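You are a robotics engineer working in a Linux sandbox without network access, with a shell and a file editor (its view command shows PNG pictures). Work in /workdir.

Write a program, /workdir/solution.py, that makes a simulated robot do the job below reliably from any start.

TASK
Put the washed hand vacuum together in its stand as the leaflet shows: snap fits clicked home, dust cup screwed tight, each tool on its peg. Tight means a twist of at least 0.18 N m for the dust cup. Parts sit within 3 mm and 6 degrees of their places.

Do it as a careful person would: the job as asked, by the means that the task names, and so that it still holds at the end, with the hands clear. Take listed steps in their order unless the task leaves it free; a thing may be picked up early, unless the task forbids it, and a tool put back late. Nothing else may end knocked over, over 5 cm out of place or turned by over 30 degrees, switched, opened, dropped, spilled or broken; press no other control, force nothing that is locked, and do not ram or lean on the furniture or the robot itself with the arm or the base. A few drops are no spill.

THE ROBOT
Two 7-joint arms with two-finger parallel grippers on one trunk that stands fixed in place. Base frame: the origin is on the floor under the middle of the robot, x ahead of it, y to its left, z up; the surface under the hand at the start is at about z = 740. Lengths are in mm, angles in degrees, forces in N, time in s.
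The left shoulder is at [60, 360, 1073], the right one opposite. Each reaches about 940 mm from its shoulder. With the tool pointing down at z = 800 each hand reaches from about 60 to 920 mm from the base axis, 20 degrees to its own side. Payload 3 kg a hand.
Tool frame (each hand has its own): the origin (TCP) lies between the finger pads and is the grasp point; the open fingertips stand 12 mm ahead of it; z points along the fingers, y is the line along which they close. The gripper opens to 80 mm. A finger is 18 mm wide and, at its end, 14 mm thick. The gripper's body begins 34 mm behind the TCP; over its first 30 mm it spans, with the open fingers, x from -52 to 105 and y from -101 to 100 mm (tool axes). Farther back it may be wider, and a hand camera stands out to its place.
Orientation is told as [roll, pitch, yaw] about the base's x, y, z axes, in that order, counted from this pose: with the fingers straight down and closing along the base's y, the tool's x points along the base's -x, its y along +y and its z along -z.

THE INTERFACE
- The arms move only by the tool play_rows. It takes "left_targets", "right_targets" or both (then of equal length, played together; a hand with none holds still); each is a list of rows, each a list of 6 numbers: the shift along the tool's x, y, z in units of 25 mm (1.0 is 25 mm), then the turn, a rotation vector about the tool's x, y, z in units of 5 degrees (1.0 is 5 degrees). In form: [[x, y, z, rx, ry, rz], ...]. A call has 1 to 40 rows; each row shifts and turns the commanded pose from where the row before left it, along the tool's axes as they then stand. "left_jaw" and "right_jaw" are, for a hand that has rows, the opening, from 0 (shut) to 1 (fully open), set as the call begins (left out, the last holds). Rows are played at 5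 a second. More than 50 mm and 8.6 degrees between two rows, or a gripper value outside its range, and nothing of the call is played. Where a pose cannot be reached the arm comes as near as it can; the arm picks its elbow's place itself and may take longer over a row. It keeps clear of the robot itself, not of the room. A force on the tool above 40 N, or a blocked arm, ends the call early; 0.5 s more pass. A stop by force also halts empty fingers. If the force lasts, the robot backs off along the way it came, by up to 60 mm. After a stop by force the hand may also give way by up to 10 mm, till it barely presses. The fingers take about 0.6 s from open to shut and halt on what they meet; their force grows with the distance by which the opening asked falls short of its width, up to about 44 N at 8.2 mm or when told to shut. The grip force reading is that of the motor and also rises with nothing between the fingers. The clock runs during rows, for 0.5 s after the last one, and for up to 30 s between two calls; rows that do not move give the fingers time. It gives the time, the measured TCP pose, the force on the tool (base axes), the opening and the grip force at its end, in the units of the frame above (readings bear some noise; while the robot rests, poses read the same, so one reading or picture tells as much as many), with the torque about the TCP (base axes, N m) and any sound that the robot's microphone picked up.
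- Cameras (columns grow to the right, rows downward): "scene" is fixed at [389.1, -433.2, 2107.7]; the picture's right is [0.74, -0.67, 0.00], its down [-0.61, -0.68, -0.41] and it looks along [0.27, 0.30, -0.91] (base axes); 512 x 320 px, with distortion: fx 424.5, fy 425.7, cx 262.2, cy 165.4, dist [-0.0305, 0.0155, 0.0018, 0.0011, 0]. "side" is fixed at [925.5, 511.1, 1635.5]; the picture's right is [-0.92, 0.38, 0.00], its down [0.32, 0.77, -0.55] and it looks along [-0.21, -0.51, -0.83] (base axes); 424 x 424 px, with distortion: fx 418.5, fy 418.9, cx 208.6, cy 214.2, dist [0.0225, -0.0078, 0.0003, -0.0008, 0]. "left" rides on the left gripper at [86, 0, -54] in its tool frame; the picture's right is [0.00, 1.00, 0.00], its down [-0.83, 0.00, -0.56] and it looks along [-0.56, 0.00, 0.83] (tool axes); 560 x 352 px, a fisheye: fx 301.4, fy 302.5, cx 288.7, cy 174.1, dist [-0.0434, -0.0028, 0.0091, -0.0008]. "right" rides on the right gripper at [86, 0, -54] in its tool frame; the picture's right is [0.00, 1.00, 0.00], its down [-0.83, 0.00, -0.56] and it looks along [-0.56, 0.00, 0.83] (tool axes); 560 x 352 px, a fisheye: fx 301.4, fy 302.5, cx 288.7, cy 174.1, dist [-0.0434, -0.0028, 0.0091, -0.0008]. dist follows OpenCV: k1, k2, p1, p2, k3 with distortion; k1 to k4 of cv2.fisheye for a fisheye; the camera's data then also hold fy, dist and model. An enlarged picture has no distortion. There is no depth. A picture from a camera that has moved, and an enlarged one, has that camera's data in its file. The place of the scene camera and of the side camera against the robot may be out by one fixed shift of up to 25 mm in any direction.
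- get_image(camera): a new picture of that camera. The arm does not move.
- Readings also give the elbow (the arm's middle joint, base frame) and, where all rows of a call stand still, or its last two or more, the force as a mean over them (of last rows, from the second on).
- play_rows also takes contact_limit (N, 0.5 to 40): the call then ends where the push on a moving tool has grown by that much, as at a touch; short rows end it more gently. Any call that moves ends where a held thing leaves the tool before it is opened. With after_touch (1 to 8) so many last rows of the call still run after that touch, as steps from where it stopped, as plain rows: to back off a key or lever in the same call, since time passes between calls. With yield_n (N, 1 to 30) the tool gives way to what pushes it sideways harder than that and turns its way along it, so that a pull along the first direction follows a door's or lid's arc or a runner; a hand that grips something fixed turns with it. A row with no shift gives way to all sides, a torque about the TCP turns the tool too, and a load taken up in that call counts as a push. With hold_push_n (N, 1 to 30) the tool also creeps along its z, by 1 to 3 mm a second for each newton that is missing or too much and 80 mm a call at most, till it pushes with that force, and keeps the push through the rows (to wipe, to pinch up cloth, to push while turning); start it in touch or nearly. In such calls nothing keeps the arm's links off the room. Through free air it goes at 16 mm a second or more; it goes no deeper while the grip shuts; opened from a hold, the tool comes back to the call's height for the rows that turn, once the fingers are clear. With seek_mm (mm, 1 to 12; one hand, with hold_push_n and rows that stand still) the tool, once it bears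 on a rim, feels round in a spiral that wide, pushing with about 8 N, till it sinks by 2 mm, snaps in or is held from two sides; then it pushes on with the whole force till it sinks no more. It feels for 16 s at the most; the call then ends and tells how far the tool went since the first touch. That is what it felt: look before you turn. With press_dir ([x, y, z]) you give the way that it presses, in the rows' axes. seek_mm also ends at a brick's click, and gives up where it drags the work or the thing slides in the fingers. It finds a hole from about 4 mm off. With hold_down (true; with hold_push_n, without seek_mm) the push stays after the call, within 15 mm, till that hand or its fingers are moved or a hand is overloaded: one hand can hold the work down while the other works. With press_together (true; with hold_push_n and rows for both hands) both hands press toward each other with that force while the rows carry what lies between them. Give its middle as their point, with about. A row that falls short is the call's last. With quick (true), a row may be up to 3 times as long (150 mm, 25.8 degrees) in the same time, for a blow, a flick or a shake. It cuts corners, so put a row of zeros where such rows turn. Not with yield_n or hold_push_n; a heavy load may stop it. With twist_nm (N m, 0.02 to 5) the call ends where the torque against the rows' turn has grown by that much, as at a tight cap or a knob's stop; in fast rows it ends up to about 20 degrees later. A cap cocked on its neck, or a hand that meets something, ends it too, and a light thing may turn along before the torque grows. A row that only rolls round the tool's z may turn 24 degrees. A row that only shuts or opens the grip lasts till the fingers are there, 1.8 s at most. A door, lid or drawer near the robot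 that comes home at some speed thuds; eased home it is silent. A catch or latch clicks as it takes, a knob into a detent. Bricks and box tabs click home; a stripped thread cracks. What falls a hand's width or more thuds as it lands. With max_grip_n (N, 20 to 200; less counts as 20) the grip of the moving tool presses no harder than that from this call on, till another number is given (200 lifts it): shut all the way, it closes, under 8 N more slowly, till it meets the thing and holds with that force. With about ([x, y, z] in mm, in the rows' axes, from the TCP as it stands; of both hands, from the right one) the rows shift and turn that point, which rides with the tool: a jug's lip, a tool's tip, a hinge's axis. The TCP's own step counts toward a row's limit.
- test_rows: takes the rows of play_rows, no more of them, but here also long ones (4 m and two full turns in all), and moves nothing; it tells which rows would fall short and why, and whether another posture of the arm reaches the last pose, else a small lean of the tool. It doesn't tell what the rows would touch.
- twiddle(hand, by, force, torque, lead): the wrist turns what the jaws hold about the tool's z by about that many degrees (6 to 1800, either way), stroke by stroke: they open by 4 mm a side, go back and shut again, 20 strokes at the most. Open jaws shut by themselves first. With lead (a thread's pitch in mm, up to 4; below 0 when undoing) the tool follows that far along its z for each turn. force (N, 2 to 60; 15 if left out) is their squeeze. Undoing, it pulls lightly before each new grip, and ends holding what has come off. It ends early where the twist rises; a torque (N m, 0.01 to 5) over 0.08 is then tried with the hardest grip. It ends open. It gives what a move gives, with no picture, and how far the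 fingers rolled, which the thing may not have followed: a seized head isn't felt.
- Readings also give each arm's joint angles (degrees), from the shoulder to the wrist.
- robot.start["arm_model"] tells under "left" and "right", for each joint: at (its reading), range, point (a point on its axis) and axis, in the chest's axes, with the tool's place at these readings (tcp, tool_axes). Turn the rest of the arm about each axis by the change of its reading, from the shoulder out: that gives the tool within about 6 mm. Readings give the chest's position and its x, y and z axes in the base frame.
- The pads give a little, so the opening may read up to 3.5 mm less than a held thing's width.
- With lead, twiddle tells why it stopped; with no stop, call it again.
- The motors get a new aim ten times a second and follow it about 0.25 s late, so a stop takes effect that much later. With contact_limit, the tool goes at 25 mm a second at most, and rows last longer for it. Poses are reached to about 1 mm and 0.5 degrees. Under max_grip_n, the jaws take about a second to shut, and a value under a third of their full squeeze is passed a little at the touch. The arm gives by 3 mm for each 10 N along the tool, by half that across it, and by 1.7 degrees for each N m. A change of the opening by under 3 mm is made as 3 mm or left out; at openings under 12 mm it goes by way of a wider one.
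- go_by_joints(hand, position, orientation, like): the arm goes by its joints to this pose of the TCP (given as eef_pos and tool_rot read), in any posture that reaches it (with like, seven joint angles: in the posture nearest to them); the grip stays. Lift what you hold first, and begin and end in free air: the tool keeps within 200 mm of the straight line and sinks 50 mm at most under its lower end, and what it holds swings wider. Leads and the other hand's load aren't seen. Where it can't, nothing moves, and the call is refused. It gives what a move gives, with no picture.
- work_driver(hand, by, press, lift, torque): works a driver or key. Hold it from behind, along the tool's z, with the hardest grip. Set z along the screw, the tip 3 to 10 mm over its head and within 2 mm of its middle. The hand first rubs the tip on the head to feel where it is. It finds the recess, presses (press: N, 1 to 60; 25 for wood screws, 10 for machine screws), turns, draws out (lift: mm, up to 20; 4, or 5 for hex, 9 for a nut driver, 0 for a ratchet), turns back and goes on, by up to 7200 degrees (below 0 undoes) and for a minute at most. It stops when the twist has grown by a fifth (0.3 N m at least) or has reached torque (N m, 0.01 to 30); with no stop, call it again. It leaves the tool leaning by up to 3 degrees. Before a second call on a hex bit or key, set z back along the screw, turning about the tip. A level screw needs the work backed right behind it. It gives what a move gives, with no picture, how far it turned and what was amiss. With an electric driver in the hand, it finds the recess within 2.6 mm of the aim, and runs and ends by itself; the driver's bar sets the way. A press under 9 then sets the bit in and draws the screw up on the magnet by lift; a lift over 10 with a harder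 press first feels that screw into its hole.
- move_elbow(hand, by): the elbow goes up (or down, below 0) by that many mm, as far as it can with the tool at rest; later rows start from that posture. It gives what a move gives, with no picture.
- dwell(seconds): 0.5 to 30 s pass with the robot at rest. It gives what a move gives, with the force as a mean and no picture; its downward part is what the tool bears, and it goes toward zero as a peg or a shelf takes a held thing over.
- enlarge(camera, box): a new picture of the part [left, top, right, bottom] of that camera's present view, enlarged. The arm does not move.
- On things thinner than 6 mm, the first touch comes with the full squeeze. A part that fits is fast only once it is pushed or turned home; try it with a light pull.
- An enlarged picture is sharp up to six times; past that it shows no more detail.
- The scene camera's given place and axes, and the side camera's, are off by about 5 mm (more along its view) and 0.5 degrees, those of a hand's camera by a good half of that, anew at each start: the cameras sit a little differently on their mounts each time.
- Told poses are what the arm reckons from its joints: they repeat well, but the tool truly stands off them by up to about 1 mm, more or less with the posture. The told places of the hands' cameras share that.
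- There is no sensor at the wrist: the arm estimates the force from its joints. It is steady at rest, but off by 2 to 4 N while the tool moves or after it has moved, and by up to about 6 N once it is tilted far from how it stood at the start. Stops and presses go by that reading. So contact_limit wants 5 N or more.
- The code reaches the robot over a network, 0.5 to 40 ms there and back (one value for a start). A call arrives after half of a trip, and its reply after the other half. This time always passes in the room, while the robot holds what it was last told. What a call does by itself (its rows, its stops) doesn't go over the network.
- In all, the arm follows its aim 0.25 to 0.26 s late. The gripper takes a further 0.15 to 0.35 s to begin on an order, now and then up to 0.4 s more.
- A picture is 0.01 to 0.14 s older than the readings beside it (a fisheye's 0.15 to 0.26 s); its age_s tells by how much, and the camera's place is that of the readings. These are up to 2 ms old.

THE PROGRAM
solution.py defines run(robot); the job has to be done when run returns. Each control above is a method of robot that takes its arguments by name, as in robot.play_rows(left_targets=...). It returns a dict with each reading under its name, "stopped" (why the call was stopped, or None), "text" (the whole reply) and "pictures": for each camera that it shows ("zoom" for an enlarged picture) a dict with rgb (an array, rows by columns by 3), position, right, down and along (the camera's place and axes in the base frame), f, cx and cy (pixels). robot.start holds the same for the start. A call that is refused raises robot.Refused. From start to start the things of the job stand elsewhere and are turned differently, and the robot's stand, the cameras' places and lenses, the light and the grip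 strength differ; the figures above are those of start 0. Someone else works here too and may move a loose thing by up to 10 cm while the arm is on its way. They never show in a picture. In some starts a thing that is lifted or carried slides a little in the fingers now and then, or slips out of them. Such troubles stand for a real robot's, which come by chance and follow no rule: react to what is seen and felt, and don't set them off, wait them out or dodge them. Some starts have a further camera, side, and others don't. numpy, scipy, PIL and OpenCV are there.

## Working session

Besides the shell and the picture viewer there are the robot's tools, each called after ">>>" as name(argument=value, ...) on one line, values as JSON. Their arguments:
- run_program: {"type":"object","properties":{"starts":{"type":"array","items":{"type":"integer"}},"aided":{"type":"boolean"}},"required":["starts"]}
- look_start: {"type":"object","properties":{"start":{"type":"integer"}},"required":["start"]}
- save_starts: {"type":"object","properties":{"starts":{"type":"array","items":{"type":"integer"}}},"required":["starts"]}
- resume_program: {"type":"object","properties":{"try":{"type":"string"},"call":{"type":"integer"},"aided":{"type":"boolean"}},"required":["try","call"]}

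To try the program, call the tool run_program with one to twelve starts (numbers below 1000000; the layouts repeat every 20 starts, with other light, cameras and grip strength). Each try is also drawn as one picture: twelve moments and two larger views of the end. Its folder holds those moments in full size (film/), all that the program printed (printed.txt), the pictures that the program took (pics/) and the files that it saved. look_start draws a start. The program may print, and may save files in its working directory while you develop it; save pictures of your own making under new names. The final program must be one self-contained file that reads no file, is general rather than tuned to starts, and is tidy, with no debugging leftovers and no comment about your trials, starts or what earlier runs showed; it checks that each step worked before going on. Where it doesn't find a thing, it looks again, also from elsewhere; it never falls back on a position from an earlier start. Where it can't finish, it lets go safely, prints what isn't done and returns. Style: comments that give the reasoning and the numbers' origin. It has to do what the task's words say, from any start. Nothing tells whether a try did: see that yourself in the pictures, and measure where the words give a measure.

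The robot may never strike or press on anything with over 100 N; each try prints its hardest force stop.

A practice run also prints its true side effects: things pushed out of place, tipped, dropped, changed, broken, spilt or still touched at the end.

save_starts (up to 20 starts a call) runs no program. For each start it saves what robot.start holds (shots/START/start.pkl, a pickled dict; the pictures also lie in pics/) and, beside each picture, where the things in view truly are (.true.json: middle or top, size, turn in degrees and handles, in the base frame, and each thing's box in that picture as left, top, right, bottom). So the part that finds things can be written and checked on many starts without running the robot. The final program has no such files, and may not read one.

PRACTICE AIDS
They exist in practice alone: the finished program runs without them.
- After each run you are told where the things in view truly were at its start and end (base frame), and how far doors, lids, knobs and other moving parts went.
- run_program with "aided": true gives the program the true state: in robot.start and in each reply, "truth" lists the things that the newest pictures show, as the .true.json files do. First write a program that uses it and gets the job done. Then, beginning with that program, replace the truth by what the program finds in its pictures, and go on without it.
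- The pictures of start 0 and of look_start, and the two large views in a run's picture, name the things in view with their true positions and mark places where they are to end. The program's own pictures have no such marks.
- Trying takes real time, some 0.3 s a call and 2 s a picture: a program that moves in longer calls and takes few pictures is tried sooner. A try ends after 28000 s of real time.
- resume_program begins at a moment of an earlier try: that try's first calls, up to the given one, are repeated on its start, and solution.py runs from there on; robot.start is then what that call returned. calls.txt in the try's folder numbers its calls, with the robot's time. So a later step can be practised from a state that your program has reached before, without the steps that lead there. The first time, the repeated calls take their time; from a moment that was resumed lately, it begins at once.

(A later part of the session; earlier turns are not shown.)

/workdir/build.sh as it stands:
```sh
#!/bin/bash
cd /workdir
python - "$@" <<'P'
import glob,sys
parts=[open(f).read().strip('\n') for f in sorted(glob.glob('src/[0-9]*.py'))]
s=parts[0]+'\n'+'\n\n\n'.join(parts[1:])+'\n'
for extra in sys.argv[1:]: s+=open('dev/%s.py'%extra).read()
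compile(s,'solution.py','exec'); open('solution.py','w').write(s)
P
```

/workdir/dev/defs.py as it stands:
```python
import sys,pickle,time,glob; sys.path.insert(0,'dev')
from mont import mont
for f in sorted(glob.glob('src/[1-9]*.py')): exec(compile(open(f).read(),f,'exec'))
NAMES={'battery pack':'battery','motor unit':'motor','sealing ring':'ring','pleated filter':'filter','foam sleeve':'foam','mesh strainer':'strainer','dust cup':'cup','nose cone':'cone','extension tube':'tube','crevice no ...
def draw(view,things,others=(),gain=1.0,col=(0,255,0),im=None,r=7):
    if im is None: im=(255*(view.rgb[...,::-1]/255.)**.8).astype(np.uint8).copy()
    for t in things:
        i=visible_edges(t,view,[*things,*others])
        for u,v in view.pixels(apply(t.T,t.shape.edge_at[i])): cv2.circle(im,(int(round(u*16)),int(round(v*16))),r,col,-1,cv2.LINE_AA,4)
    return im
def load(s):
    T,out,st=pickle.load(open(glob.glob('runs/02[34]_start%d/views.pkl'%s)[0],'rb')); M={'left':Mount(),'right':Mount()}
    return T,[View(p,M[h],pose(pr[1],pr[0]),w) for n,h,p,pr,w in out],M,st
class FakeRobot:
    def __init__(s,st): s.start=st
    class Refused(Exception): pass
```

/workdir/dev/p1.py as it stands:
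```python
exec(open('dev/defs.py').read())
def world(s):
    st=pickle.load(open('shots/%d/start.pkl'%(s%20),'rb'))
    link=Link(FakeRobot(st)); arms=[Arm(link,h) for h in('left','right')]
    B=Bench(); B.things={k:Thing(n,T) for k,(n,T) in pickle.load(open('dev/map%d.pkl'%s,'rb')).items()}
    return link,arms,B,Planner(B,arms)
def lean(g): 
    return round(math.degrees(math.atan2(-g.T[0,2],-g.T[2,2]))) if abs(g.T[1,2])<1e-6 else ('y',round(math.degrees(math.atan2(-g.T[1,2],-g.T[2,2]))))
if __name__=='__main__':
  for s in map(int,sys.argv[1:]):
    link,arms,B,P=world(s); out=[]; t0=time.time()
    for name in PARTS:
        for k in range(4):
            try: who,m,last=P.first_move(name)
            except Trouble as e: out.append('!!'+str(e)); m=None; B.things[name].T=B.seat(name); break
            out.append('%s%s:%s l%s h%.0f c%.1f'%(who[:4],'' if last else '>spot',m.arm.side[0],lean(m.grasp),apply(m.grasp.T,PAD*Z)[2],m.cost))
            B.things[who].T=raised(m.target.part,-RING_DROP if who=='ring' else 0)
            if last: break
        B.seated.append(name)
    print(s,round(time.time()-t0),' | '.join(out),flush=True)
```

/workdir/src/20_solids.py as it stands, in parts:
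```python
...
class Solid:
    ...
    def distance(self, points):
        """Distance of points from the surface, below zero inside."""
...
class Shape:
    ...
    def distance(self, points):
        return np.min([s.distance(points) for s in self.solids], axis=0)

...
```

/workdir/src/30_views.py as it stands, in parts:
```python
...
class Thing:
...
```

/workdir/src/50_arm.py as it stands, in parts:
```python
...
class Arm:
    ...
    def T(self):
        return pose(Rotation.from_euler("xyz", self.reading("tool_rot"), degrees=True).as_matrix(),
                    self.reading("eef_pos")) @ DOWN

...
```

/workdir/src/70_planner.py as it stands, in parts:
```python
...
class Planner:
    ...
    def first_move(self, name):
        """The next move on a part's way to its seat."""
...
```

View /workdir/runs/037_start20/film.png

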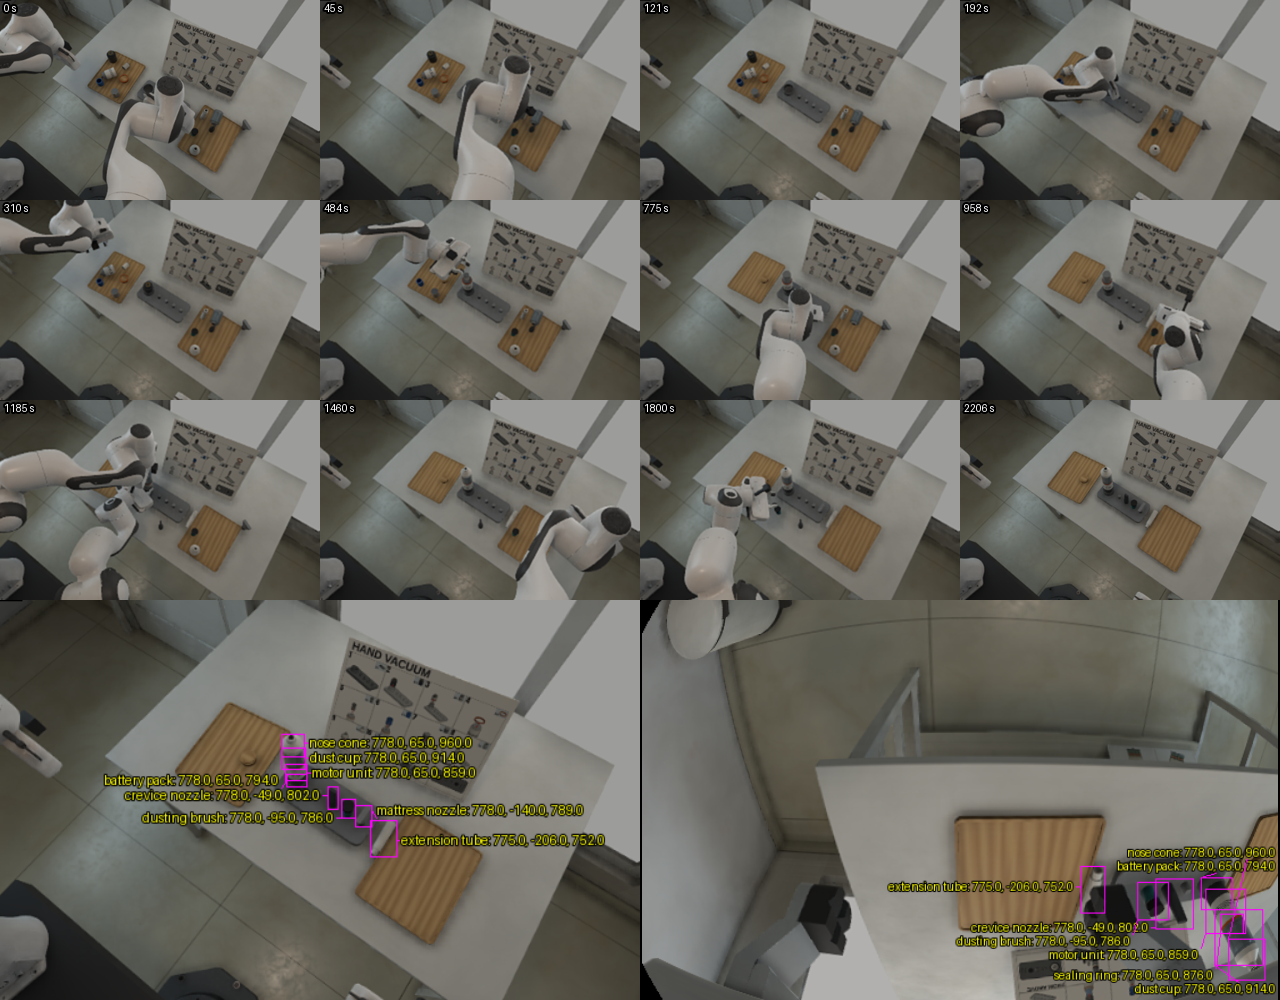

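```bash
cd /workdir && cat dev/p2.py && cat dev/resume.py && cat dev/ed.py && ls runs/037_start20/*.pkl | grep state | tail -5 && cat src/27_hand.py src/25_catalogue.py
```

```text
exec(open('dev/p1.py').read().split("if __name__")[0])
def drop(B,name,rng):
    t0=B.things.pop(name); rests=SHAPES[name].rests()
    if name=='ring': rests=[rests[0]]
    w=np.array([1 if r[2,2]>.99 else .6 if r[2,2]<-.99 else 3 for r in rests],float)
    while True:
        rest=rests[rng.choice(len(rests),p=w/w.sum())]
        c=t0.centre+(B.seat(name)[:3,3]-t0.centre)*(rng.uniform(0,.9) if rng.random()<.25 else 0)+rng.normal(0,50,3)
        if c[0]<B.things['stand'].centre[0]-170 or not B.before_leaflet(np.r_[c[0]+30,c[1],740]): continue
        t=Thing(name,shift(c[0],c[1],surface_under(c,B.supports()))@turn(Z,rng.uniform(0,360))@rest)
        def hit(t): return min(o.distance(t.skin+(0,0,.6)).min() for o in B.things.values())<0
        if hit(t): continue
        if abs(rest[2,2])<.9 and SHAPES[name].round and rng.random()<.7:
            d=unit(np.cross(Z,t.axis))
            for k in range(50):
                u=Thing(name,shift(2*d)@t.T)
                if hit(u) or surface_under(u.centre,B.supports())!=surface_under(t.centre,B.supports()): break
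                t=u
            if t.centre[0]<B.things['stand'].centre[0]-170 or t.centre[0]>930: continue
        B.things[name]=t; return t
def case(name,k):
    rng=np.random.default_rng(k*100+list(PARTS).index(name))
    link,arms,B,P=world(100+k%20)
    for n in PARTS:
        if n==name: break
        B.things[n].T=B.seat(n); B.seated.append(n)
    return B,P,drop(B,name,rng)
if __name__=='__main__':
  for name in sys.argv[3:] or PARTS:
    res=[]; t0=time.time()
    for k in range(int(sys.argv[1]),int(sys.argv[2])):
        B,P,t=case(name,k); info=(k,t.centre.round().tolist(),round(angle(t.axis,Z)),min((round(float(o.distance(t.skin+(0,0,3)).min()),1),n) for n,o in B.things.items() if o is not t and o.name!='tray'))
        seq=[]
        try:
            for _ in range(7):
                m=P.first_move(name); seq.append('%s%s%.1f'%('' if m.name==name else m.name+':','S' if m.to_seat else 'U' if m.target.part[2,2]>.9 else 'L',m.cost))
                B.things[m.name].T=m.target.part
                if m.to_seat: break
            else: raise Trouble('loop')
            res.append('%d/'%info[2]+'+'.join(seq))
        except Trouble as e: print('  FAIL',name,info,seq,e,flush=True)
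    print(name,'%.0fs'%(time.time()-t0),' '.join(res),flush=True)

import pickle as _pk2
def prep(robot,state=None):
    old=_pk2.load(open('/workdir/shots/9/start.pkl','rb'))
    st=dict(robot.start)
    for k in ('arm_model','chest axes','chest position'): st.setdefault(k,old[k])
    st['pictures']={h:robot.get_image(camera=h)['pictures'][h] for h in('left','right')}
    robot.start=st
    job=Job(robot)
    if state:
        n,things,seated,mounts,tight=_pk2.load(open('/workdir/runs/'+state,'rb'))
        job.bench.things={k:Thing(*v) for k,v in things.items()}; job.bench.seated=list(seated); job.tight,job.bench.screwed,job.link.sounds=tight; job.bench.begun=bool(seated)
        for a,m in zip(job.arms,mounts): a.mount.T=m
    return job
def sub(p,old,new,count=1):
    s=open(p).read(); assert old in s,(p,old); open(p,'w').write(s.replace(old,new,count))
def between(p,a,b,new):
    s=open(p).read(); i=s.index(a); j=s.index(b,i) if b else len(s); open(p,'w').write(s[:i]+new+s[j:])
J='src/80_job.py'; B='src/60_bench.py'; P='src/70_planner.py'; A='src/50_arm.py'; V='src/30_views.py'; F='src/35_finder.py'
runs/037_start20/state1064.pkl
runs/037_start20/state1090.pkl
runs/037_start20/state1147.pkl
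runs/037_start20/state1202.pkl
runs/037_start20/state1257.pkl
# ======================================================================================
# The hand's own shape, in its tool frame
# ======================================================================================

DOWN = pose(np.diag([-1.0, 1.0, -1.0]))     # the tool at roll, pitch and yaw zero
PAD = 6.0               # parts are pinched this far ahead of the TCP, so the fingertips overhang by 6 mm only
CAMERA = np.array([86.0, 0, -54])
MOUNT_SLACK = np.array([3, 3, 5, 0.006, 0.006, 0.006])      # a hand camera's told error: mm, then radians

# Boxes as [low corner, high corner]: the palm, a bracket, the camera and its rod.
BODY_BOXES = np.array([[[-22, -101, -108], [22, 101, -34]], [[-52, -17, -82], [-22, 17, -44]],
                       [[72, -15, -82], [110, 15, -44]], [[22, -8, -98], [80, 8, -64]]], float)
# One finger from its pad's face outward: it grows wider and thicker toward the palm.
FINGER_BOXES = np.array([[[-9, 0, -6.5], [9, 14, 12]], [[-10.5, 3, -22], [10.5, 22, -6.5]],
                         [[-13, 3, -34], [13, 27, -22]]], float)
# Balls as (x, y, z, radius) for the wrist. The arms are mirror images, so its bump is on both sides here.
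WRIST_BALLS = np.array([[0, 0, -125, 48], [-38, 38, -128, 36], [-38, -38, -128, 36], [0, 0, -170, 52], [0, 0, -215, 52]])


def finger_boxes(opening):
    one = FINGER_BOXES + (0, opening / 2, 0)
    return np.concatenate([one, np.sort(one * (1, -1, 1), axis=1)])


def box_balls(boxes, spacing, margin):
    """Small balls all over the boxes' faces; their radius is the distance to keep."""
    balls = []
    for low, high in boxes:
        marks = [np.linspace(a, b, math.ceil((b - a) / spacing) + 1) for a, b in zip(low, high)]
        grid = np.stack(np.meshgrid(*marks), -1).reshape(-1, 3)
        faces = grid[np.any(np.isclose(grid, low) | np.isclose(grid, high), 1)]
        balls.append(np.c_[faces, np.full(len(faces), margin)])
    return np.concatenate(balls)


@functools.lru_cache(maxsize=None)
def hand_balls(opening):
    """The whole hand. Parts are known to about 1 mm; the body, far from the pinch, gets more room."""
    return np.concatenate([box_balls(finger_boxes(opening), 6, 1.2), box_balls(BODY_BOXES, 11, 5),
                           WRIST_BALLS + (0, 0, 0, 5)])


def placed(balls, poses):
    """Balls given in the tool frame, at each of the tool's poses."""
    centres = balls[:, :3] @ poses[:, :3, :3].transpose(0, 2, 1) + poses[:, None, :3, 3]
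    return np.concatenate([centres, np.broadcast_to(balls[:, 3:], (*centres.shape[:2], 1))], 2)


def gaps(balls, others):
    """The room between each of the balls and each of the others."""
    return np.linalg.norm(balls[..., None, :3] - others[:, :3], axis=-1) - balls[..., 3:] - others[:, 3]


def raised(T, mm):
    return shift(0, 0, mm) @ T


# How each paint looks against the table top, which is the white card for every picture. The numbers
# are logarithms: brightness, red over green, blue over green, then the spread of brightness and of hue.
PAINTS = dict(
    black=(-1.3, 0.0, 0.02, 0.27, 0.08), dark=(-1.0, 0.0, 0.0, 0.45, 0.07), grey=(-0.52, -0.01, 0.03, 0.22, 0.06),
    steel=(-0.45, 0.03, -0.01, 0.4, 0.07), striped=(-0.5, 0.03, -0.02, 0.35, 0.07), white=(-0.2, 0.02, -0.01, 0.28, 0.06),
    gold=(-0.75, 0.15, -0.4, 0.3, 0.13), orange=(-0.8, 0.55, -0.52, 0.3, 0.13), wood=(-0.5, 0.2, -0.31, 0.3, 0.08),
    blue=(-1.0, -0.4, 0.45, 0.55, 0.18), teal=(-1.1, -0.5, 0.0, 0.3, 0.2))

# Outlines as (radius, height, paint), measured in enlarged pictures of the parts. Each part stands
# as it does in the finished vacuum, with its foot at height 0.
SOCKET_X = -95                                                      # along the stand, from its middle
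PEG_X = dict(tube=-25, crevice=20, brush=65, mattress=110)          # the leaflet's view from above
TOOL_BORE = [(0, 22, "dark"), (9.5, 22, "dark")]
OUTLINES = dict(
    battery=[(0, 0, "black"), (23, 0, "black"), (24.6, 1.8, "black"), (24.6, 57.8, "black"), (19.1, 57.8, "black"),
             (19.1, 65.9, "black"), (17.6, 68, "black"), (12, 68, "gold"), (8, 68, "black"), (0, 68, "black")],
    motor=[(0, 12, "dark"), (19.4, 12, "dark"), (19.4, 2, "dark"), (20.4, 0, "white"), (24.6, 0, "white"),
           (24.6, 17.1, "striped"), (24.6, 27.6, "white"), (24.6, 55, "white"), (20.2, 55, "grey"), (20.2, 69.5, "grey"),
           (19.7, 70, "grey"), (6, 70, "grey"), (6, 78.7, "grey"), (4.5, 82, "grey"), (0, 82, "grey")],
    ring=[(21, 0, "orange"), (24.6, 0, "orange"), (24.6, 5, "orange"), (21, 5, "orange")],
    filter=[(0, 14, "dark"), (6.1, 14, "dark"), (6.1, 2, "dark"), (7.4, 0, "grey"), (12.7, 0, "grey"),
            (12.7, 4.1, "white"), (12.7, 36, "grey"), (12.7, 38.3, "grey"), (11.6, 40, "grey"), (0, 40, "grey")],
    foam=[(13, 0, "blue"), (16.3, 0, "blue"), (16.3, 36, "blue"), (13, 36, "blue")],
    strainer=[(0, 42, "dark"), (17.7, 42, "dark"), (17.7, 0, "steel"), (19.6, 0, "steel"), (19.6, 5, "striped"),
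              (19.6, 37, "steel"), (19.6, 42.3, "steel"), (18.6, 45, "steel"), (0, 45, "steel")],
    cup=[(21.7, 0, "dark"), (24.7, 0, "dark"), (24.7, 7, "grey"), (24.7, 62.7, "grey"), (14, 62.7, "grey"),
         (14, 70.3, "grey"), (12.6, 72, "grey"), (8, 72, "dark"), (8, 60, "grey"), (21.7, 60, "grey")],
    cone=[(16, 0, "white"), (24.6, 0, "white"), (24.6, 12, "white"), (11, 29.2, "white"), (9.1, 29.2, "white"),
          (9.1, 38, "white"), (6.4, 38, "dark"), (6.4, 11, "dark"), (14.5, 11, "dark")],
    tube=[(10, 0, "white"), (12.6, 0, "white"), (12.6, 24, "white"), (11.6, 85, "white"), (9.1, 85, "white"),
          (9.1, 100, "white"), (6.4, 100, "dark"), (6.4, 22, "dark"), (9.5, 22, "dark")],
    crevice=TOOL_BORE + [(10, 0, "black"), (12.5, 0, "black"), (12.5, 24, "black"), (4.8, 40, "black", 6.8, 1.2),
                         (3.2, 85, "black", 7.3, 0.9), (0, 85, "black")],
    brush=TOOL_BORE + [(10, 0, "teal"), (12.5, 0, "teal"), (12.5, 24, "teal"), (15, 32, "teal"), (13.6, 32, "black"),
                       (16.6, 52, "black"), (0, 52, "black")],
    mattress=TOOL_BORE + [(10, 0, "grey"), (12.5, 0, "grey"), (12.5, 24, "grey"), (4.4, 52, "grey", 2.7, 23),
                          (4.4, 58, "grey", 2.7, 23), (0, 58, "grey")],
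    boss=[(0, 0, "wood"), (21.5, 0, "wood"), (21.5, 12, "wood"), (20.4, 12, "wood"), (18, 16, "wood"), (0, 16, "wood")])
PLATE = [(0, 0, "grey"), (20, 0, "grey", 120, 40), (20, 18, "grey", 120, 40), (18, 20, "grey", 120, 40), (0, 20, "grey")]
SOCKET = [(25.3, 20, "grey"), (31.4, 20, "grey"), (29.5, 46, "grey"), (26.9, 46, "dark")]
PEG = [(0, 20, "grey"), (9, 20, "grey"), (9, 36.5, "grey"), (7, 41, "grey"), (0, 41, "grey")]
TRAY = [(0, 0, "wood"), (10, 0, "wood", 100, 125), (10, 10, "wood", 100, 125), (5, 10, "wood", 100, 125),
        (5, 6, "wood", 100, 125), (0, 6, "wood")]


def panel(width, length, thickness, middle):
    half = (width / 2 - 1, length / 2 - 1)
    return Solid([(0, 0, "white"), (1, 0, "white", *half), (1, thickness, "white", *half), (0, thickness, "white")],
                 (*middle, 0), spacing=5)


SHAPES = {name: Shape(Solid(outline)) for name, outline in OUTLINES.items()}
SHAPES["tray"] = Shape(Solid(TRAY, spacing=4))
SHAPES["stand"] = Shape(Solid(PLATE, spacing=3), Solid(SOCKET, (SOCKET_X, 0, 0)),
                        *(Solid(PEG, (x, 0, 0)) for x in PEG_X.values()))
# The leaflet is an A3 board that leans back; the inner panels stand for the lines of its printed grid.
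SHAPES["leaflet"] = Shape(panel(420, 297, 2, (0, 148.5)), panel(404, 86, 2.6, (0, 138)), panel(202, 258, 2.6, (0, 138)),
                          panel(404, 258, 2.3, (0, 138)), panel(92, 39, 2.6, (151, 43)))
LEAFLET_LEAN = turn(X, 60)


@functools.lru_cache(maxsize=None)
def oval(name, squeeze):
    """A soft part that the pads have made narrower by `squeeze` mm. Its girth stays the same."""
    return Shape(Solid([(r - squeeze / 2, z, paint, squeeze * math.pi / 4, 0) for r, z, paint in OUTLINES[name]]))
```

```bash
cd /workdir && cat dev/p1.py | head -30; cat > dev/p3.py <<'E'
exec(open('dev/p1.py').read().split("if __name__")[0])
def load(start,state):
    link,arms,B,P=world(start)
    n,things,seated,mounts,tight=pickle.load(open('runs/'+state,'rb'))
    B.things={k:Thing(*v) for k,v in things.items()}; B.seated=list(seated); B.screwed=tight[1]
    return link,arms,B,P
if __name__=='__main__':
    link,arms,B,P=load(100,'037_start20/state1257.pkl')
    t=B.things['tube']; print(t.centre,t.axis,[(n,round(o.distance(t.skin).min(),1)) for n,o in B.things.items()])
    def tr():
        t0=time.time()
        try: m=P.first_move('tube'); print(m.name,m.to_seat,m.cost,m.grasp.T[:3,2:].T.round(2),time.time()-t0)
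        except Trouble as e: print(e,time.time()-t0)
    tr()
    del B.things['mattress']; tr()
    del B.things['brush']; tr()
E
export OMP_NUM_THREADS=1 OPENBLAS_NUM_THREADS=1; ./build.sh; python dev/p3.py
```

```text
exec(open('dev/defs.py').read())
def world(s):
    st=pickle.load(open('shots/%d/start.pkl'%(s%20),'rb'))
    link=Link(FakeRobot(st)); arms=[Arm(link,h) for h in('left','right')]
    B=Bench(); B.things={k:Thing(n,T) for k,(n,T) in pickle.load(open('dev/map%d.pkl'%s,'rb')).items()}
    return link,arms,B,Planner(B,arms)
def lean(g): 
    return round(math.degrees(math.atan2(-g.T[0,2],-g.T[2,2]))) if abs(g.T[1,2])<1e-6 else ('y',round(math.degrees(math.atan2(-g.T[1,2],-g.T[2,2]))))
if __name__=='__main__':
  for s in map(int,sys.argv[1:]):
    link,arms,B,P=world(s); out=[]; t0=time.time()
    for name in PARTS:
        for k in range(4):
            try: who,m,last=P.first_move(name)
            except Trouble as e: out.append('!!'+str(e)); m=None; B.things[name].T=B.seat(name); break
            out.append('%s%s:%s l%s h%.0f c%.1f'%(who[:4],'' if last else '>spot',m.arm.side[0],lean(m.grasp),apply(m.grasp.T,PAD*Z)[2],m.cost))
            B.things[who].T=raised(m.target.part,-RING_DROP if who=='ring' else 0)
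            if last: break
        B.seated.append(name)
    print(s,round(time.time()-t0),' | '.join(out),flush=True)
[ 774.71058844 -206.09091512  752.22525753] [-0.99889016 -0.04487862 -0.01429533] [('stand', np.float64(19.6)), ('first tray', np.float64(0.8)), ('second tray', np.float64(345.4)), ('leaflet', np.float64(133.0)), ('boss', np.float64(386.6)), ('battery', np.float64(227.4)), ('motor', np.float64(234.4)), ('ring', np.float64(253.6)), ('filter', np.float64(270.9)), ('foam', np.float64(267.5)), ('strainer', np.float64(264.6)), ('tube', np.float64(0.0)), ('cup', np.float64(255.7)), ('cone', np.float64(288.9)), ('mattress', np.float64(37.0)), ('brush', np.float64(77.0)), ('crevice', np.float64(124.8))]
no hand can get at the tube 18.641058921813965
no hand can get at the tube 16.959294319152832
no hand can get at the tube 15.545426845550537
```

```bash
cd /workdir && ./build.sh debug && tail -3 solution.py | cut -c1-150; df -h /workdir | tail -1; du -sh runs
```

```text
        return r
    setattr(Job,name,g)
for _m in 'survey check_ends check_seated search secure take put_down insert press tamp install screw_cup recover'.split(): _wrap(_m)
/dev/vda        252G  5.1G   77G   7% /
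3.6G	runs
```

>>> run_program(starts=[40,43,44,49,51,55,57,58,59,56], aided=true)

```text
start 40: the program ran to its end; ended at 1371 s after 681 calls; force stops 0; side effects: none; picture: runs/038_start40/film.png
truly, at the start (base frame, mm): battery pack middle [825.0, 357.0, 780.0], turned 67.0 degrees; sealing ring middle [761.0, 221.0, 760.0], turned -84.0 degrees; foam sleeve middle [666.0, 312.0, 764.0], turned -84.0 degrees; mesh strainer middle [664.0, 199.0, 768.0], turned -160.0 degrees; extension tube middle [819.0, -249.0, 796.0], turned -167.0 degrees; crevice nozzle middle [785.0, -319.0, 788.0], turned -13.0 degrees; dusting brush middle [717.0, -256.0, 772.0], turned 91.0 degrees; mattress nozzle middle [891.0, -448.0, 769.0], turned -29.0 degrees; motor unit middle [728.0, 305.0, 770.0], turned 150.0 degrees; pleated filter middle [830.0, 263.0, 758.0], turned -5.0 degrees; dust cup middle [845.0, -308.0, 771.0], turned 98.0 degrees; nose cone middle [652.0, -302.0, 765.0], turned -91.0 degrees; vacuum stand middle [778.0, -30.0, 763.0], turned -90.0 degrees; nozzle tray middle [753.0, -330.0, 745.0], turned -90.0 degrees; vacuum leaflet middle [1049.0, -109.0, 873.0], turned -82.0 degrees; vacuum parts tray middle [756.0, 271.0, 751.0], turned -84.0 degrees
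truly, at the end (base frame, mm): battery pack middle [779.0, 65.0, 794.0], turned 31.0 degrees; sealing ring middle [778.0, 65.0, 876.0], turned -108.0 degrees; foam sleeve middle [778.0, 65.0, 906.0], turned -122.0 degrees; mesh strainer middle [779.0, 64.0, 911.0], turned 177.0 degrees; extension tube middle [778.0, -5.0, 810.0], turned -107.0 degrees; crevice nozzle middle [778.0, -50.0, 802.0], turned 87.0 degrees; dusting brush middle [778.0, -95.0, 786.0], turned 151.0 degrees; mattress nozzle middle [778.0, -140.0, 789.0], turned 90.0 degrees; motor unit middle [779.0, 65.0, 859.0], turned 36.0 degrees; pleated filter middle [779.0, 65.0, 908.0], turned 92.0 degrees; dust cup middle [779.0, 65.0, 914.0], turned -146.0 degrees; nose cone middle [779.0, 65.0, 960.0], turned -62.0 degrees
the motor isn't where it was
The vacuum is put together.

start 43: the program did not end by itself; ended at 61 s after 52 calls; force stops 0; side effects: none; picture: runs/038_start43/film.png
truly, at the start (base frame, mm): battery pack middle [839.0, 331.0, 780.0], turned -95.0 degrees; sealing ring middle [746.0, 239.0, 760.0], turned -95.0 degrees; foam sleeve middle [656.0, 354.0, 764.0], turned 43.0 degrees; mesh strainer middle [652.0, 284.0, 768.0], turned 47.0 degrees; extension tube middle [778.0, -355.0, 796.0], turned -86.0 degrees; crevice nozzle middle [686.0, -297.0, 788.0], turned -77.0 degrees; dusting brush middle [690.0, -428.0, 772.0], turned -114.0 degrees; mattress nozzle middle [797.0, -285.0, 775.0], turned -79.0 degrees; motor unit middle [736.0, 356.0, 770.0], turned -178.0 degrees; pleated filter middle [801.0, 222.0, 758.0], turned 27.0 degrees; dust cup middle [875.0, -298.0, 782.0], turned -91.0 degrees; nose cone middle [873.0, -398.0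, 765.0], turned -91.0 degrees; vacuum parts tray middle [750.0, 288.0, 751.0], turned -95.0 degrees; nozzle tray middle [789.0, -346.0, 745.0], turned -91.0 degrees; vacuum stand middle [778.0, -30.0, 763.0], turned -90.0 degrees
truly, at the end (base frame, mm): battery pack middle [839.0, 331.0, 780.0], turned -95.0 degrees; sealing ring middle [746.0, 239.0, 760.0], turned -95.0 degrees; foam sleeve middle [656.0, 354.0, 764.0], turned 43.0 degrees; mesh strainer middle [652.0, 284.0, 768.0], turned 47.0 degrees; extension tube middle [778.0, -355.0, 796.0], turned -86.0 degrees; crevice nozzle middle [686.0, -297.0, 788.0], turned -77.0 degrees; dusting brush middle [690.0, -428.0, 772.0], turned -114.0 degrees; mattress nozzle middle [797.0, -285.0, 775.0], turned -79.0 degrees; motor unit middle [736.0, 356.0, 770.0], turned -178.0 degrees; pleated filter middle [801.0, 222.0, 758.0], turned 27.0 degrees; dust cup middle [875.0, -298.0, 782.0], turned -91.0 degrees; nose cone middle [873.0, -398.0, 765.0], turned -91.0 degrees; nozzle tray middle [789.0, -346.0, 745.0], turned -91.0 degrees

start 44: the program ran to its end; ended at 1038 s after 549 calls; force stops 0; side effects: none; picture: runs/038_start44/film.png
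truly, at the start (base frame, mm): battery pack middle [832.0, 272.0, 780.0], turned -114.0 degrees; sealing ring middle [728.0, 236.0, 760.0], turned -100.0 degrees; foam sleeve middle [680.0, 367.0, 764.0], turned 97.0 degrees; mesh strainer middle [671.0, 274.0, 768.0], turned -75.0 degrees; extension tube middle [631.0, -256.0, 796.0], turned 122.0 degrees; crevice nozzle middle [685.0, -295.0, 788.0], turned -176.0 degrees; dusting brush middle [755.0, -278.0, 772.0], turned -86.0 degrees; mattress nozzle middle [764.0, -332.0, 775.0], turned 78.0 degrees; motor unit middle [746.0, 334.0, 787.0], turned -100.0 degrees; pleated filter middle [815.0, 348.0, 758.0], turned -9.0 degrees; dust cup middle [815.0, -283.0, 771.0], turned -132.0 degrees; nose cone middle [833.0, -396.0, 765.0], turned -89.0 degrees; vacuum parts tray middle [737.0, 285.0, 751.0], turned -100.0 degrees; vacuum stand middle [778.0, -30.0, 763.0], turned -90.0 degrees; nozzle tray middle [748.0, -347.0, 745.0], turned -89.0 degrees
truly, at the end (base frame, mm): battery pack middle [778.0, 65.0, 794.0], turned -145.0 degrees; sealing ring middle [778.0, 65.0, 876.0], turned -116.0 degrees; foam sleeve middle [777.0, 65.0, 906.0], turned 66.0 degrees; mesh strainer middle [777.0, 65.0, 911.0], turned -90.0 degrees; extension tube middle [778.0, -4.0, 810.0], turned -163.0 degrees; crevice nozzle middle [778.0, -50.0, 802.0], turned -91.0 degrees; dusting brush middle [778.0, -95.0, 786.0], turned -69.0 degrees; mattress nozzle middle [778.0, -140.0, 789.0], turned 90.0 degrees; motor unit middle [778.0, 65.0, 859.0], turned -132.0 degrees; pleated filter middle [778.0, 65.0, 908.0], turned 100.0 degrees; dust cup middle [778.0, 65.0, 914.0], turned -43.0 degrees; nose cone middle [778.0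, 65.0, 960.0], turned -45.0 degrees
The vacuum is put together.

start 49: the program ran to its end; ended at 1026 s after 510 calls; force stops 0; side effects: none; picture: runs/038_start49/film.png
truly, at the start (base frame, mm): battery pack middle [753.0, 224.0, 780.0], turned -95.0 degrees; sealing ring middle [660.0, 132.0, 760.0], turned -95.0 degrees; foam sleeve middle [581.0, 255.0, 764.0], turned 1.0 degrees; mesh strainer middle [741.0, 93.0, 768.0], turned -128.0 degrees; extension tube middle [630.0, -444.0, 796.0], turned -173.0 degrees; crevice nozzle middle [605.0, -345.0, 788.0], turned -176.0 degrees; dusting brush middle [576.0, -460.0, 772.0], turned 41.0 degrees; mattress nozzle middle [679.0, -407.0, 775.0], turned -30.0 degrees; motor unit middle [669.0, 232.0, 787.0], turned -95.0 degrees; pleated filter middle [740.0, 171.0, 758.0], turned -101.0 degrees; dust cup middle [746.0, -368.0, 782.0], turned -87.0 degrees; nose cone middle [767.0, -435.0, 765.0], turned -81.0 degrees; vacuum parts tray middle [664.0, 182.0, 751.0], turned -95.0 degrees; vacuum stand middle [678.0, -130.0, 763.0], turned -90.0 degrees; nozzle tray middle [664.0, -423.0, 745.0], turned -87.0 degrees
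truly, at the end (base frame, mm): battery pack middle [679.0, -35.0, 794.0], turned -95.0 degrees; sealing ring middle [678.0, -35.0, 876.0], turned -97.0 degrees; foam sleeve middle [679.0, -35.0, 906.0], turned -15.0 degrees; mesh strainer middle [679.0, -35.0, 911.0], turned -128.0 degrees; extension tube middle [678.0, -105.0, 810.0], turned -69.0 degrees; crevice nozzle middle [678.0, -150.0, 802.0], turned -90.0 degrees; dusting brush middle [678.0, -195.0, 786.0], turned -125.0 degrees; mattress nozzle middle [678.0, -240.0, 789.0], turned -90.0 degrees; motor unit middle [679.0, -35.0, 859.0], turned -111.0 degrees; pleated filter middle [679.0, -35.0, 908.0], turned 71.0 degrees; dust cup middle [679.0, -35.0, 914.0], turned -62.0 degrees; nose cone middle [679.0, -35.0, 960.0], turned -50.0 degrees; nozzle tray middle [664.0, -423.0, 745.0], turned -87.0 degrees
The vacuum is put together.

start 51: the program ran to its end; ended at 1051 s after 535 calls; force stops 0; side effects: none; picture: runs/038_start51/film.png
truly, at the start (base frame, mm): battery pack middle [737.0, 226.0, 780.0], turned -88.0 degrees; sealing ring middle [655.0, 123.0, 760.0], turned -88.0 degrees; foam sleeve middle [568.0, 90.0, 764.0], turned 4.0 degrees; mesh strainer middle [564.0, 149.0, 768.0], turned -139.0 degrees; extension tube middle [652.0, -415.0, 796.0], turned 122.0 degrees; crevice nozzle middle [596.0, -355.0, 788.0], turned -122.0 degrees; dusting brush middle [573.0, -426.0, 772.0], turned 75.0 degrees; mattress nozzle middle [538.0, -327.0, 775.0], turned -168.0 degrees; motor unit middle [652.0, 223.0, 787.0], turned -88.0 degrees; pleated filter middle [719.0, 161.0, 758.0], turned 51.0 degrees; dust cup middle [751.0, -385.0, 770.0], turned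 72.0 degrees; nose cone middle [736.0, -463.0, 765.0], turned -92.0 degrees; vacuum parts tray middle [653.0, 173.0, 751.0], turned -88.0 degrees; nozzle tray middle [653.0, -410.0, 745.0], turned -92.0 degrees; vacuum stand middle [678.0, -130.0, 763.0], turned -90.0 degrees; vacuum leaflet middle [953.0, -215.0, 873.0], turned -91.0 degrees
truly, at the end (base frame, mm): battery pack middle [678.0, -36.0, 794.0], turned -158.0 degrees; sealing ring middle [678.0, -36.0, 876.0], turned -159.0 degrees; foam sleeve middle [678.0, -35.0, 906.0], turned -81.0 degrees; mesh strainer middle [679.0, -35.0, 911.0], turned 151.0 degrees; extension tube middle [678.0, -105.0, 810.0], turned -148.0 degrees; crevice nozzle middle [678.0, -150.0, 802.0], turned -90.0 degrees; dusting brush middle [678.0, -195.0, 786.0], turned 106.0 degrees; mattress nozzle middle [678.0, -240.0, 789.0], turned -90.0 degrees; motor unit middle [678.0, -36.0, 859.0], turned -158.0 degrees; pleated filter middle [678.0, -36.0, 908.0], turned 53.0 degrees; dust cup middle [678.0, -36.0, 914.0], turned -133.0 degrees; nose cone middle [678.0, -36.0, 960.0], turned -62.0 degrees; nozzle tray middle [653.0, -410.0, 745.0], turned -92.0 degrees
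The vacuum is put together.

start 55: the program ran to its end; ended at 1136 s after 601 calls; force stops 0; side effects: none; picture: runs/038_start55/film.png
truly, at the start (base frame, mm): battery pack middle [774.0, 432.0, 780.0], turned -81.0 degrees; sealing ring middle [706.0, 320.0, 760.0], turned -81.0 degrees; foam sleeve middle [648.0, 450.0, 764.0], turned -170.0 degrees; mesh strainer middle [582.0, 396.0, 768.0], turned 59.0 degrees; extension tube middle [642.0, -180.0, 796.0], turned 55.0 degrees; crevice nozzle middle [685.0, -236.0, 788.0], turned 140.0 degrees; dusting brush middle [595.0, -311.0, 772.0], turned -179.0 degrees; mattress nozzle middle [600.0, -254.0, 775.0], turned 118.0 degrees; motor unit middle [713.0, 389.0, 770.0], turned -52.0 degrees; pleated filter middle [797.0, 373.0, 758.0], turned 172.0 degrees; dust cup middle [784.0, -177.0, 782.0], turned -84.0 degrees; nose cone middle [799.0, -249.0, 765.0], turned -148.0 degrees; vacuum parts tray middle [698.0, 369.0, 751.0], turned -81.0 degrees
truly, at the end (base frame, mm): battery pack middle [728.0, 165.0, 794.0], turned -97.0 degrees; sealing ring middle [728.0, 165.0, 876.0], turned -98.0 degrees; foam sleeve middle [728.0, 165.0, 906.0], turned -175.0 degrees; mesh strainer middle [728.0, 165.0, 911.0], turned 119.0 degrees; extension tube middle [728.0, 95.0, 810.0], turned 131.0 degrees; crevice nozzle middle [728.0, 50.0, 802.0], turned -90.0 degrees; dusting brush middle [728.0, 5.0, 786.0], turned -118.0 degrees; mattress nozzle middle [728.0, -40.0, 789.0], turned 90.0 degrees; motor unit middle [728.0, 165.0, 859.0], turned 167.0 degrees; pleated filter middle [728.0, 165.0, 908.0], turned 99.0 degrees; dust cup middle [728.0, 165.0, 914.0], turned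 -34.0 degrees; nose cone middle [728.0, 165.0, 960.0], turned -119.0 degrees; vacuum parts tray middle [698.0, 369.0, 751.0], turned -81.0 degrees
the motor isn't where it was
The vacuum is put together.

start 57: the program ran to its end; ended at 1286 s after 680 calls; force stops 0; side effects: none; picture: runs/038_start57/film.png
truly, at the start (base frame, mm): battery pack middle [746.0, 303.0, 780.0], turned -152.0 degrees; sealing ring middle [676.0, 173.0, 760.0], turned -86.0 degrees; foam sleeve middle [572.0, 253.0, 764.0], turned -74.0 degrees; mesh strainer middle [573.0, 150.0, 768.0], turned -50.0 degrees; extension tube middle [629.0, -390.0, 796.0], turned -35.0 degrees; crevice nozzle middle [594.0, -331.0, 788.0], turned -157.0 degrees; dusting brush middle [681.0, -471.0, 772.0], turned -155.0 degrees; mattress nozzle middle [551.0, -419.0, 775.0], turned -121.0 degrees; motor unit middle [647.0, 260.0, 770.0], turned -118.0 degrees; pleated filter middle [752.0, 230.0, 758.0], turned 179.0 degrees; dust cup middle [738.0, -330.0, 782.0], turned -90.0 degrees; nose cone middle [714.0, -407.0, 765.0], turned -99.0 degrees; nozzle tray middle [653.0, -380.0, 745.0], turned -90.0 degrees; vacuum parts tray middle [673.0, 223.0, 751.0], turned -86.0 degrees; vacuum stand middle [678.0, -80.0, 763.0], turned -90.0 degrees
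truly, at the end (base frame, mm): battery pack middle [678.0, 15.0, 794.0], turned 150.0 degrees; sealing ring middle [679.0, 15.0, 876.0], turned -131.0 degrees; foam sleeve middle [679.0, 15.0, 906.0], turned -118.0 degrees; mesh strainer middle [678.0, 14.0, 911.0], turned -79.0 degrees; extension tube middle [678.0, -55.0, 810.0], turned -81.0 degrees; crevice nozzle middle [678.0, -100.0, 802.0], turned -90.0 degrees; dusting brush middle [678.0, -145.0, 786.0], turned -81.0 degrees; mattress nozzle middle [678.0, -190.0, 789.0], turned -90.0 degrees; motor unit middle [678.0, 15.0, 859.0], turned 53.0 degrees; pleated filter middle [678.0, 15.0, 908.0], turned -66.0 degrees; dust cup middle [678.0, 15.0, 914.0], turned -95.0 degrees; nose cone middle [678.0, 15.0, 960.0], turned -104.0 degrees; nozzle tray middle [653.0, -380.0, 745.0], turned -90.0 degrees
the motor isn't where it was
the filter isn't where it was
The vacuum is put together.

start 58: the program ran to its end; ended at 1285 s after 682 calls; force stops 0; side effects: none; picture: runs/038_start58/film.png
truly, at the start (base frame, mm): battery pack middle [798.0, 293.0, 780.0], turned -98.0 degrees; sealing ring middle [700.0, 205.0, 760.0], turned -98.0 degrees; foam sleeve middle [629.0, 280.0, 764.0], turned 157.0 degrees; mesh strainer middle [616.0, 217.0, 768.0], turned -98.0 degrees; extension tube middle [720.0, -250.0, 796.0], turned 93.0 degrees; crevice nozzle middle [582.0, -231.0, 782.0], turned 22.0 degrees; dusting brush middle [672.0, -420.0, 772.0], turned -74.0 degrees; mattress nozzle middle [635.0, -328.0, 775.0], turned -10.0 degrees; motor unit middle [717.0, 330.0, 770.0], turned 4.0 degrees; pleated filter middle [817.0, 200.0, 758.0], turned 69.0 degrees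; dust cup middle [800.0, -270.0, 770.0], turned 88.0 degrees; nose cone middle [813.0, -416.0, 765.0], turned -20.0 degrees; vacuum parts tray middle [707.0, 255.0, 751.0], turned -98.0 degrees; vacuum stand middle [728.0, -30.0, 763.0], turned -90.0 degrees; nozzle tray middle [728.0, -342.0, 745.0], turned -90.0 degrees
truly, at the end (base frame, mm): battery pack middle [728.0, 65.0, 794.0], turned -136.0 degrees; sealing ring middle [728.0, 64.0, 876.0], turned -126.0 degrees; foam sleeve middle [728.0, 64.0, 906.0], turned 88.0 degrees; mesh strainer middle [728.0, 63.0, 911.0], turned -126.0 degrees; extension tube middle [728.0, -4.0, 810.0], turned 167.0 degrees; crevice nozzle middle [728.0, -50.0, 802.0], turned 90.0 degrees; dusting brush middle [728.0, -95.0, 786.0], turned -3.0 degrees; mattress nozzle middle [728.0, -140.0, 789.0], turned -90.0 degrees; motor unit middle [728.0, 65.0, 859.0], turned 158.0 degrees; pleated filter middle [728.0, 65.0, 908.0], turned 77.0 degrees; dust cup middle [728.0, 65.0, 914.0], turned -117.0 degrees; nose cone middle [728.0, 65.0, 960.0], turned 11.0 degrees; nozzle tray middle [728.0, -342.0, 745.0], turned -90.0 degrees
the battery slipped out of the fingers
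the brush slipped out of the fingers
The vacuum is put together.

start 59: the program did not end by itself; ended at 61 s after 51 calls; force stops 0; side effects: none; picture: runs/038_start59/film.png
truly, at the start (base frame, mm): battery pack middle [788.0, 380.0, 780.0], turned 0.0 degrees; sealing ring middle [703.0, 270.0, 760.0], turned -90.0 degrees; foam sleeve middle [640.0, 408.0, 764.0], turned 8.0 degrees; mesh strainer middle [630.0, 313.0, 768.0], turned 103.0 degrees; extension tube middle [674.0, -290.0, 796.0], turned -120.0 degrees; crevice nozzle middle [731.0, -273.0, 788.0], turned -134.0 degrees; dusting brush middle [625.0, -367.0, 772.0], turned 15.0 degrees; mattress nozzle middle [613.0, -302.0, 775.0], turned -121.0 degrees; motor unit middle [714.0, 370.0, 770.0], turned 108.0 degrees; pleated filter middle [773.0, 278.0, 758.0], turned 163.0 degrees; dust cup middle [674.0, -203.0, 770.0], turned -68.0 degrees; nose cone middle [787.0, -335.0, 765.0], turned -94.0 degrees; nozzle tray middle [705.0, -280.0, 745.0], turned -94.0 degrees; vacuum parts tray middle [703.0, 320.0, 751.0], turned -90.0 degrees; vacuum stand middle [728.0, 20.0, 763.0], turned -90.0 degrees
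truly, at the end (base frame, mm): battery pack middle [788.0, 380.0, 780.0], turned 0.0 degrees; sealing ring middle [703.0, 270.0, 760.0], turned -90.0 degrees; foam sleeve middle [640.0, 408.0, 764.0], turned 8.0 degrees; mesh strainer middle [630.0, 313.0, 768.0], turned 103.0 degrees; extension tube middle [674.0, -290.0, 796.0], turned -120.0 degrees; crevice nozzle middle [731.0, -273.0, 788.0], turned -134.0 degrees; dusting brush middle [625.0, -367.0, 772.0], turned 15.0 degrees; mattress nozzle middle [613.0, -302.0, 775.0], turned -121.0 degrees; motor unit middle [714.0, 370.0, 770.0], turned 108.0 degrees; pleated filter middle [773.0, 278.0, 758.0], turned 163.0 degrees; dust cup middle [674.0, -203.0, 770.0], turned -68.0 degrees; nose cone middle [787.0, -335.0, 765.0], turned -94.0 degrees; nozzle tray middle [705.0, -280.0, 745.0], turned -94.0 degrees; vacuum parts tray middle [703.0, 320.0, 751.0], turned -90.0 degrees

start 56: the program did not end by itself; ended at 63 s after 52 calls; force stops 0; side effects: none; picture: runs/038_start56/film.png
truly, at the start (base frame, mm): battery pack middle [742.0, 369.0, 780.0], turned 175.0 degrees; sealing ring middle [630.0, 280.0, 760.0], turned -96.0 degrees; foam sleeve middle [573.0, 345.0, 764.0], turned -70.0 degrees; mesh strainer middle [541.0, 411.0, 768.0], turned 76.0 degrees; extension tube middle [621.0, -228.0, 796.0], turned -166.0 degrees; crevice nozzle middle [801.0, -173.0, 782.0], turned 137.0 degrees; dusting brush middle [620.0, -332.0, 772.0], turned 64.0 degrees; mattress nozzle middle [556.0, -237.0, 775.0], turned -56.0 degrees; motor unit middle [674.0, 382.0, 770.0], turned -28.0 degrees; pleated filter middle [736.0, 244.0, 758.0], turned -79.0 degrees; dust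 cup middle [722.0, -256.0, 770.0], turned -124.0 degrees; nose cone middle [696.0, -355.0, 765.0], turned 125.0 degrees; vacuum parts tray middle [635.0, 329.0, 751.0], turned -96.0 degrees; vacuum stand middle [678.0, 20.0, 763.0], turned -90.0 degrees; nozzle tray middle [653.0, -280.0, 745.0], turned -91.0 degrees
truly, at the end (base frame, mm): battery pack middle [742.0, 369.0, 780.0], turned 175.0 degrees; sealing ring middle [630.0, 280.0, 760.0], turned -96.0 degrees; foam sleeve middle [573.0, 345.0, 764.0], turned -70.0 degrees; mesh strainer middle [541.0, 411.0, 768.0], turned 76.0 degrees; extension tube middle [621.0, -228.0, 796.0], turned -166.0 degrees; crevice nozzle middle [801.0, -173.0, 782.0], turned 137.0 degrees; dusting brush middle [620.0, -332.0, 772.0], turned 64.0 degrees; mattress nozzle middle [556.0, -237.0, 775.0], turned -56.0 degrees; motor unit middle [674.0, 382.0, 770.0], turned -28.0 degrees; pleated filter middle [736.0, 244.0, 758.0], turned -79.0 degrees; dust cup middle [722.0, -256.0, 770.0], turned -124.0 degrees; nose cone middle [696.0, -355.0, 765.0], turned 125.0 degrees; nozzle tray middle [653.0, -280.0, 745.0], turned -91.0 degrees; vacuum parts tray middle [635.0, 329.0, 751.0], turned -96.0 degrees
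```

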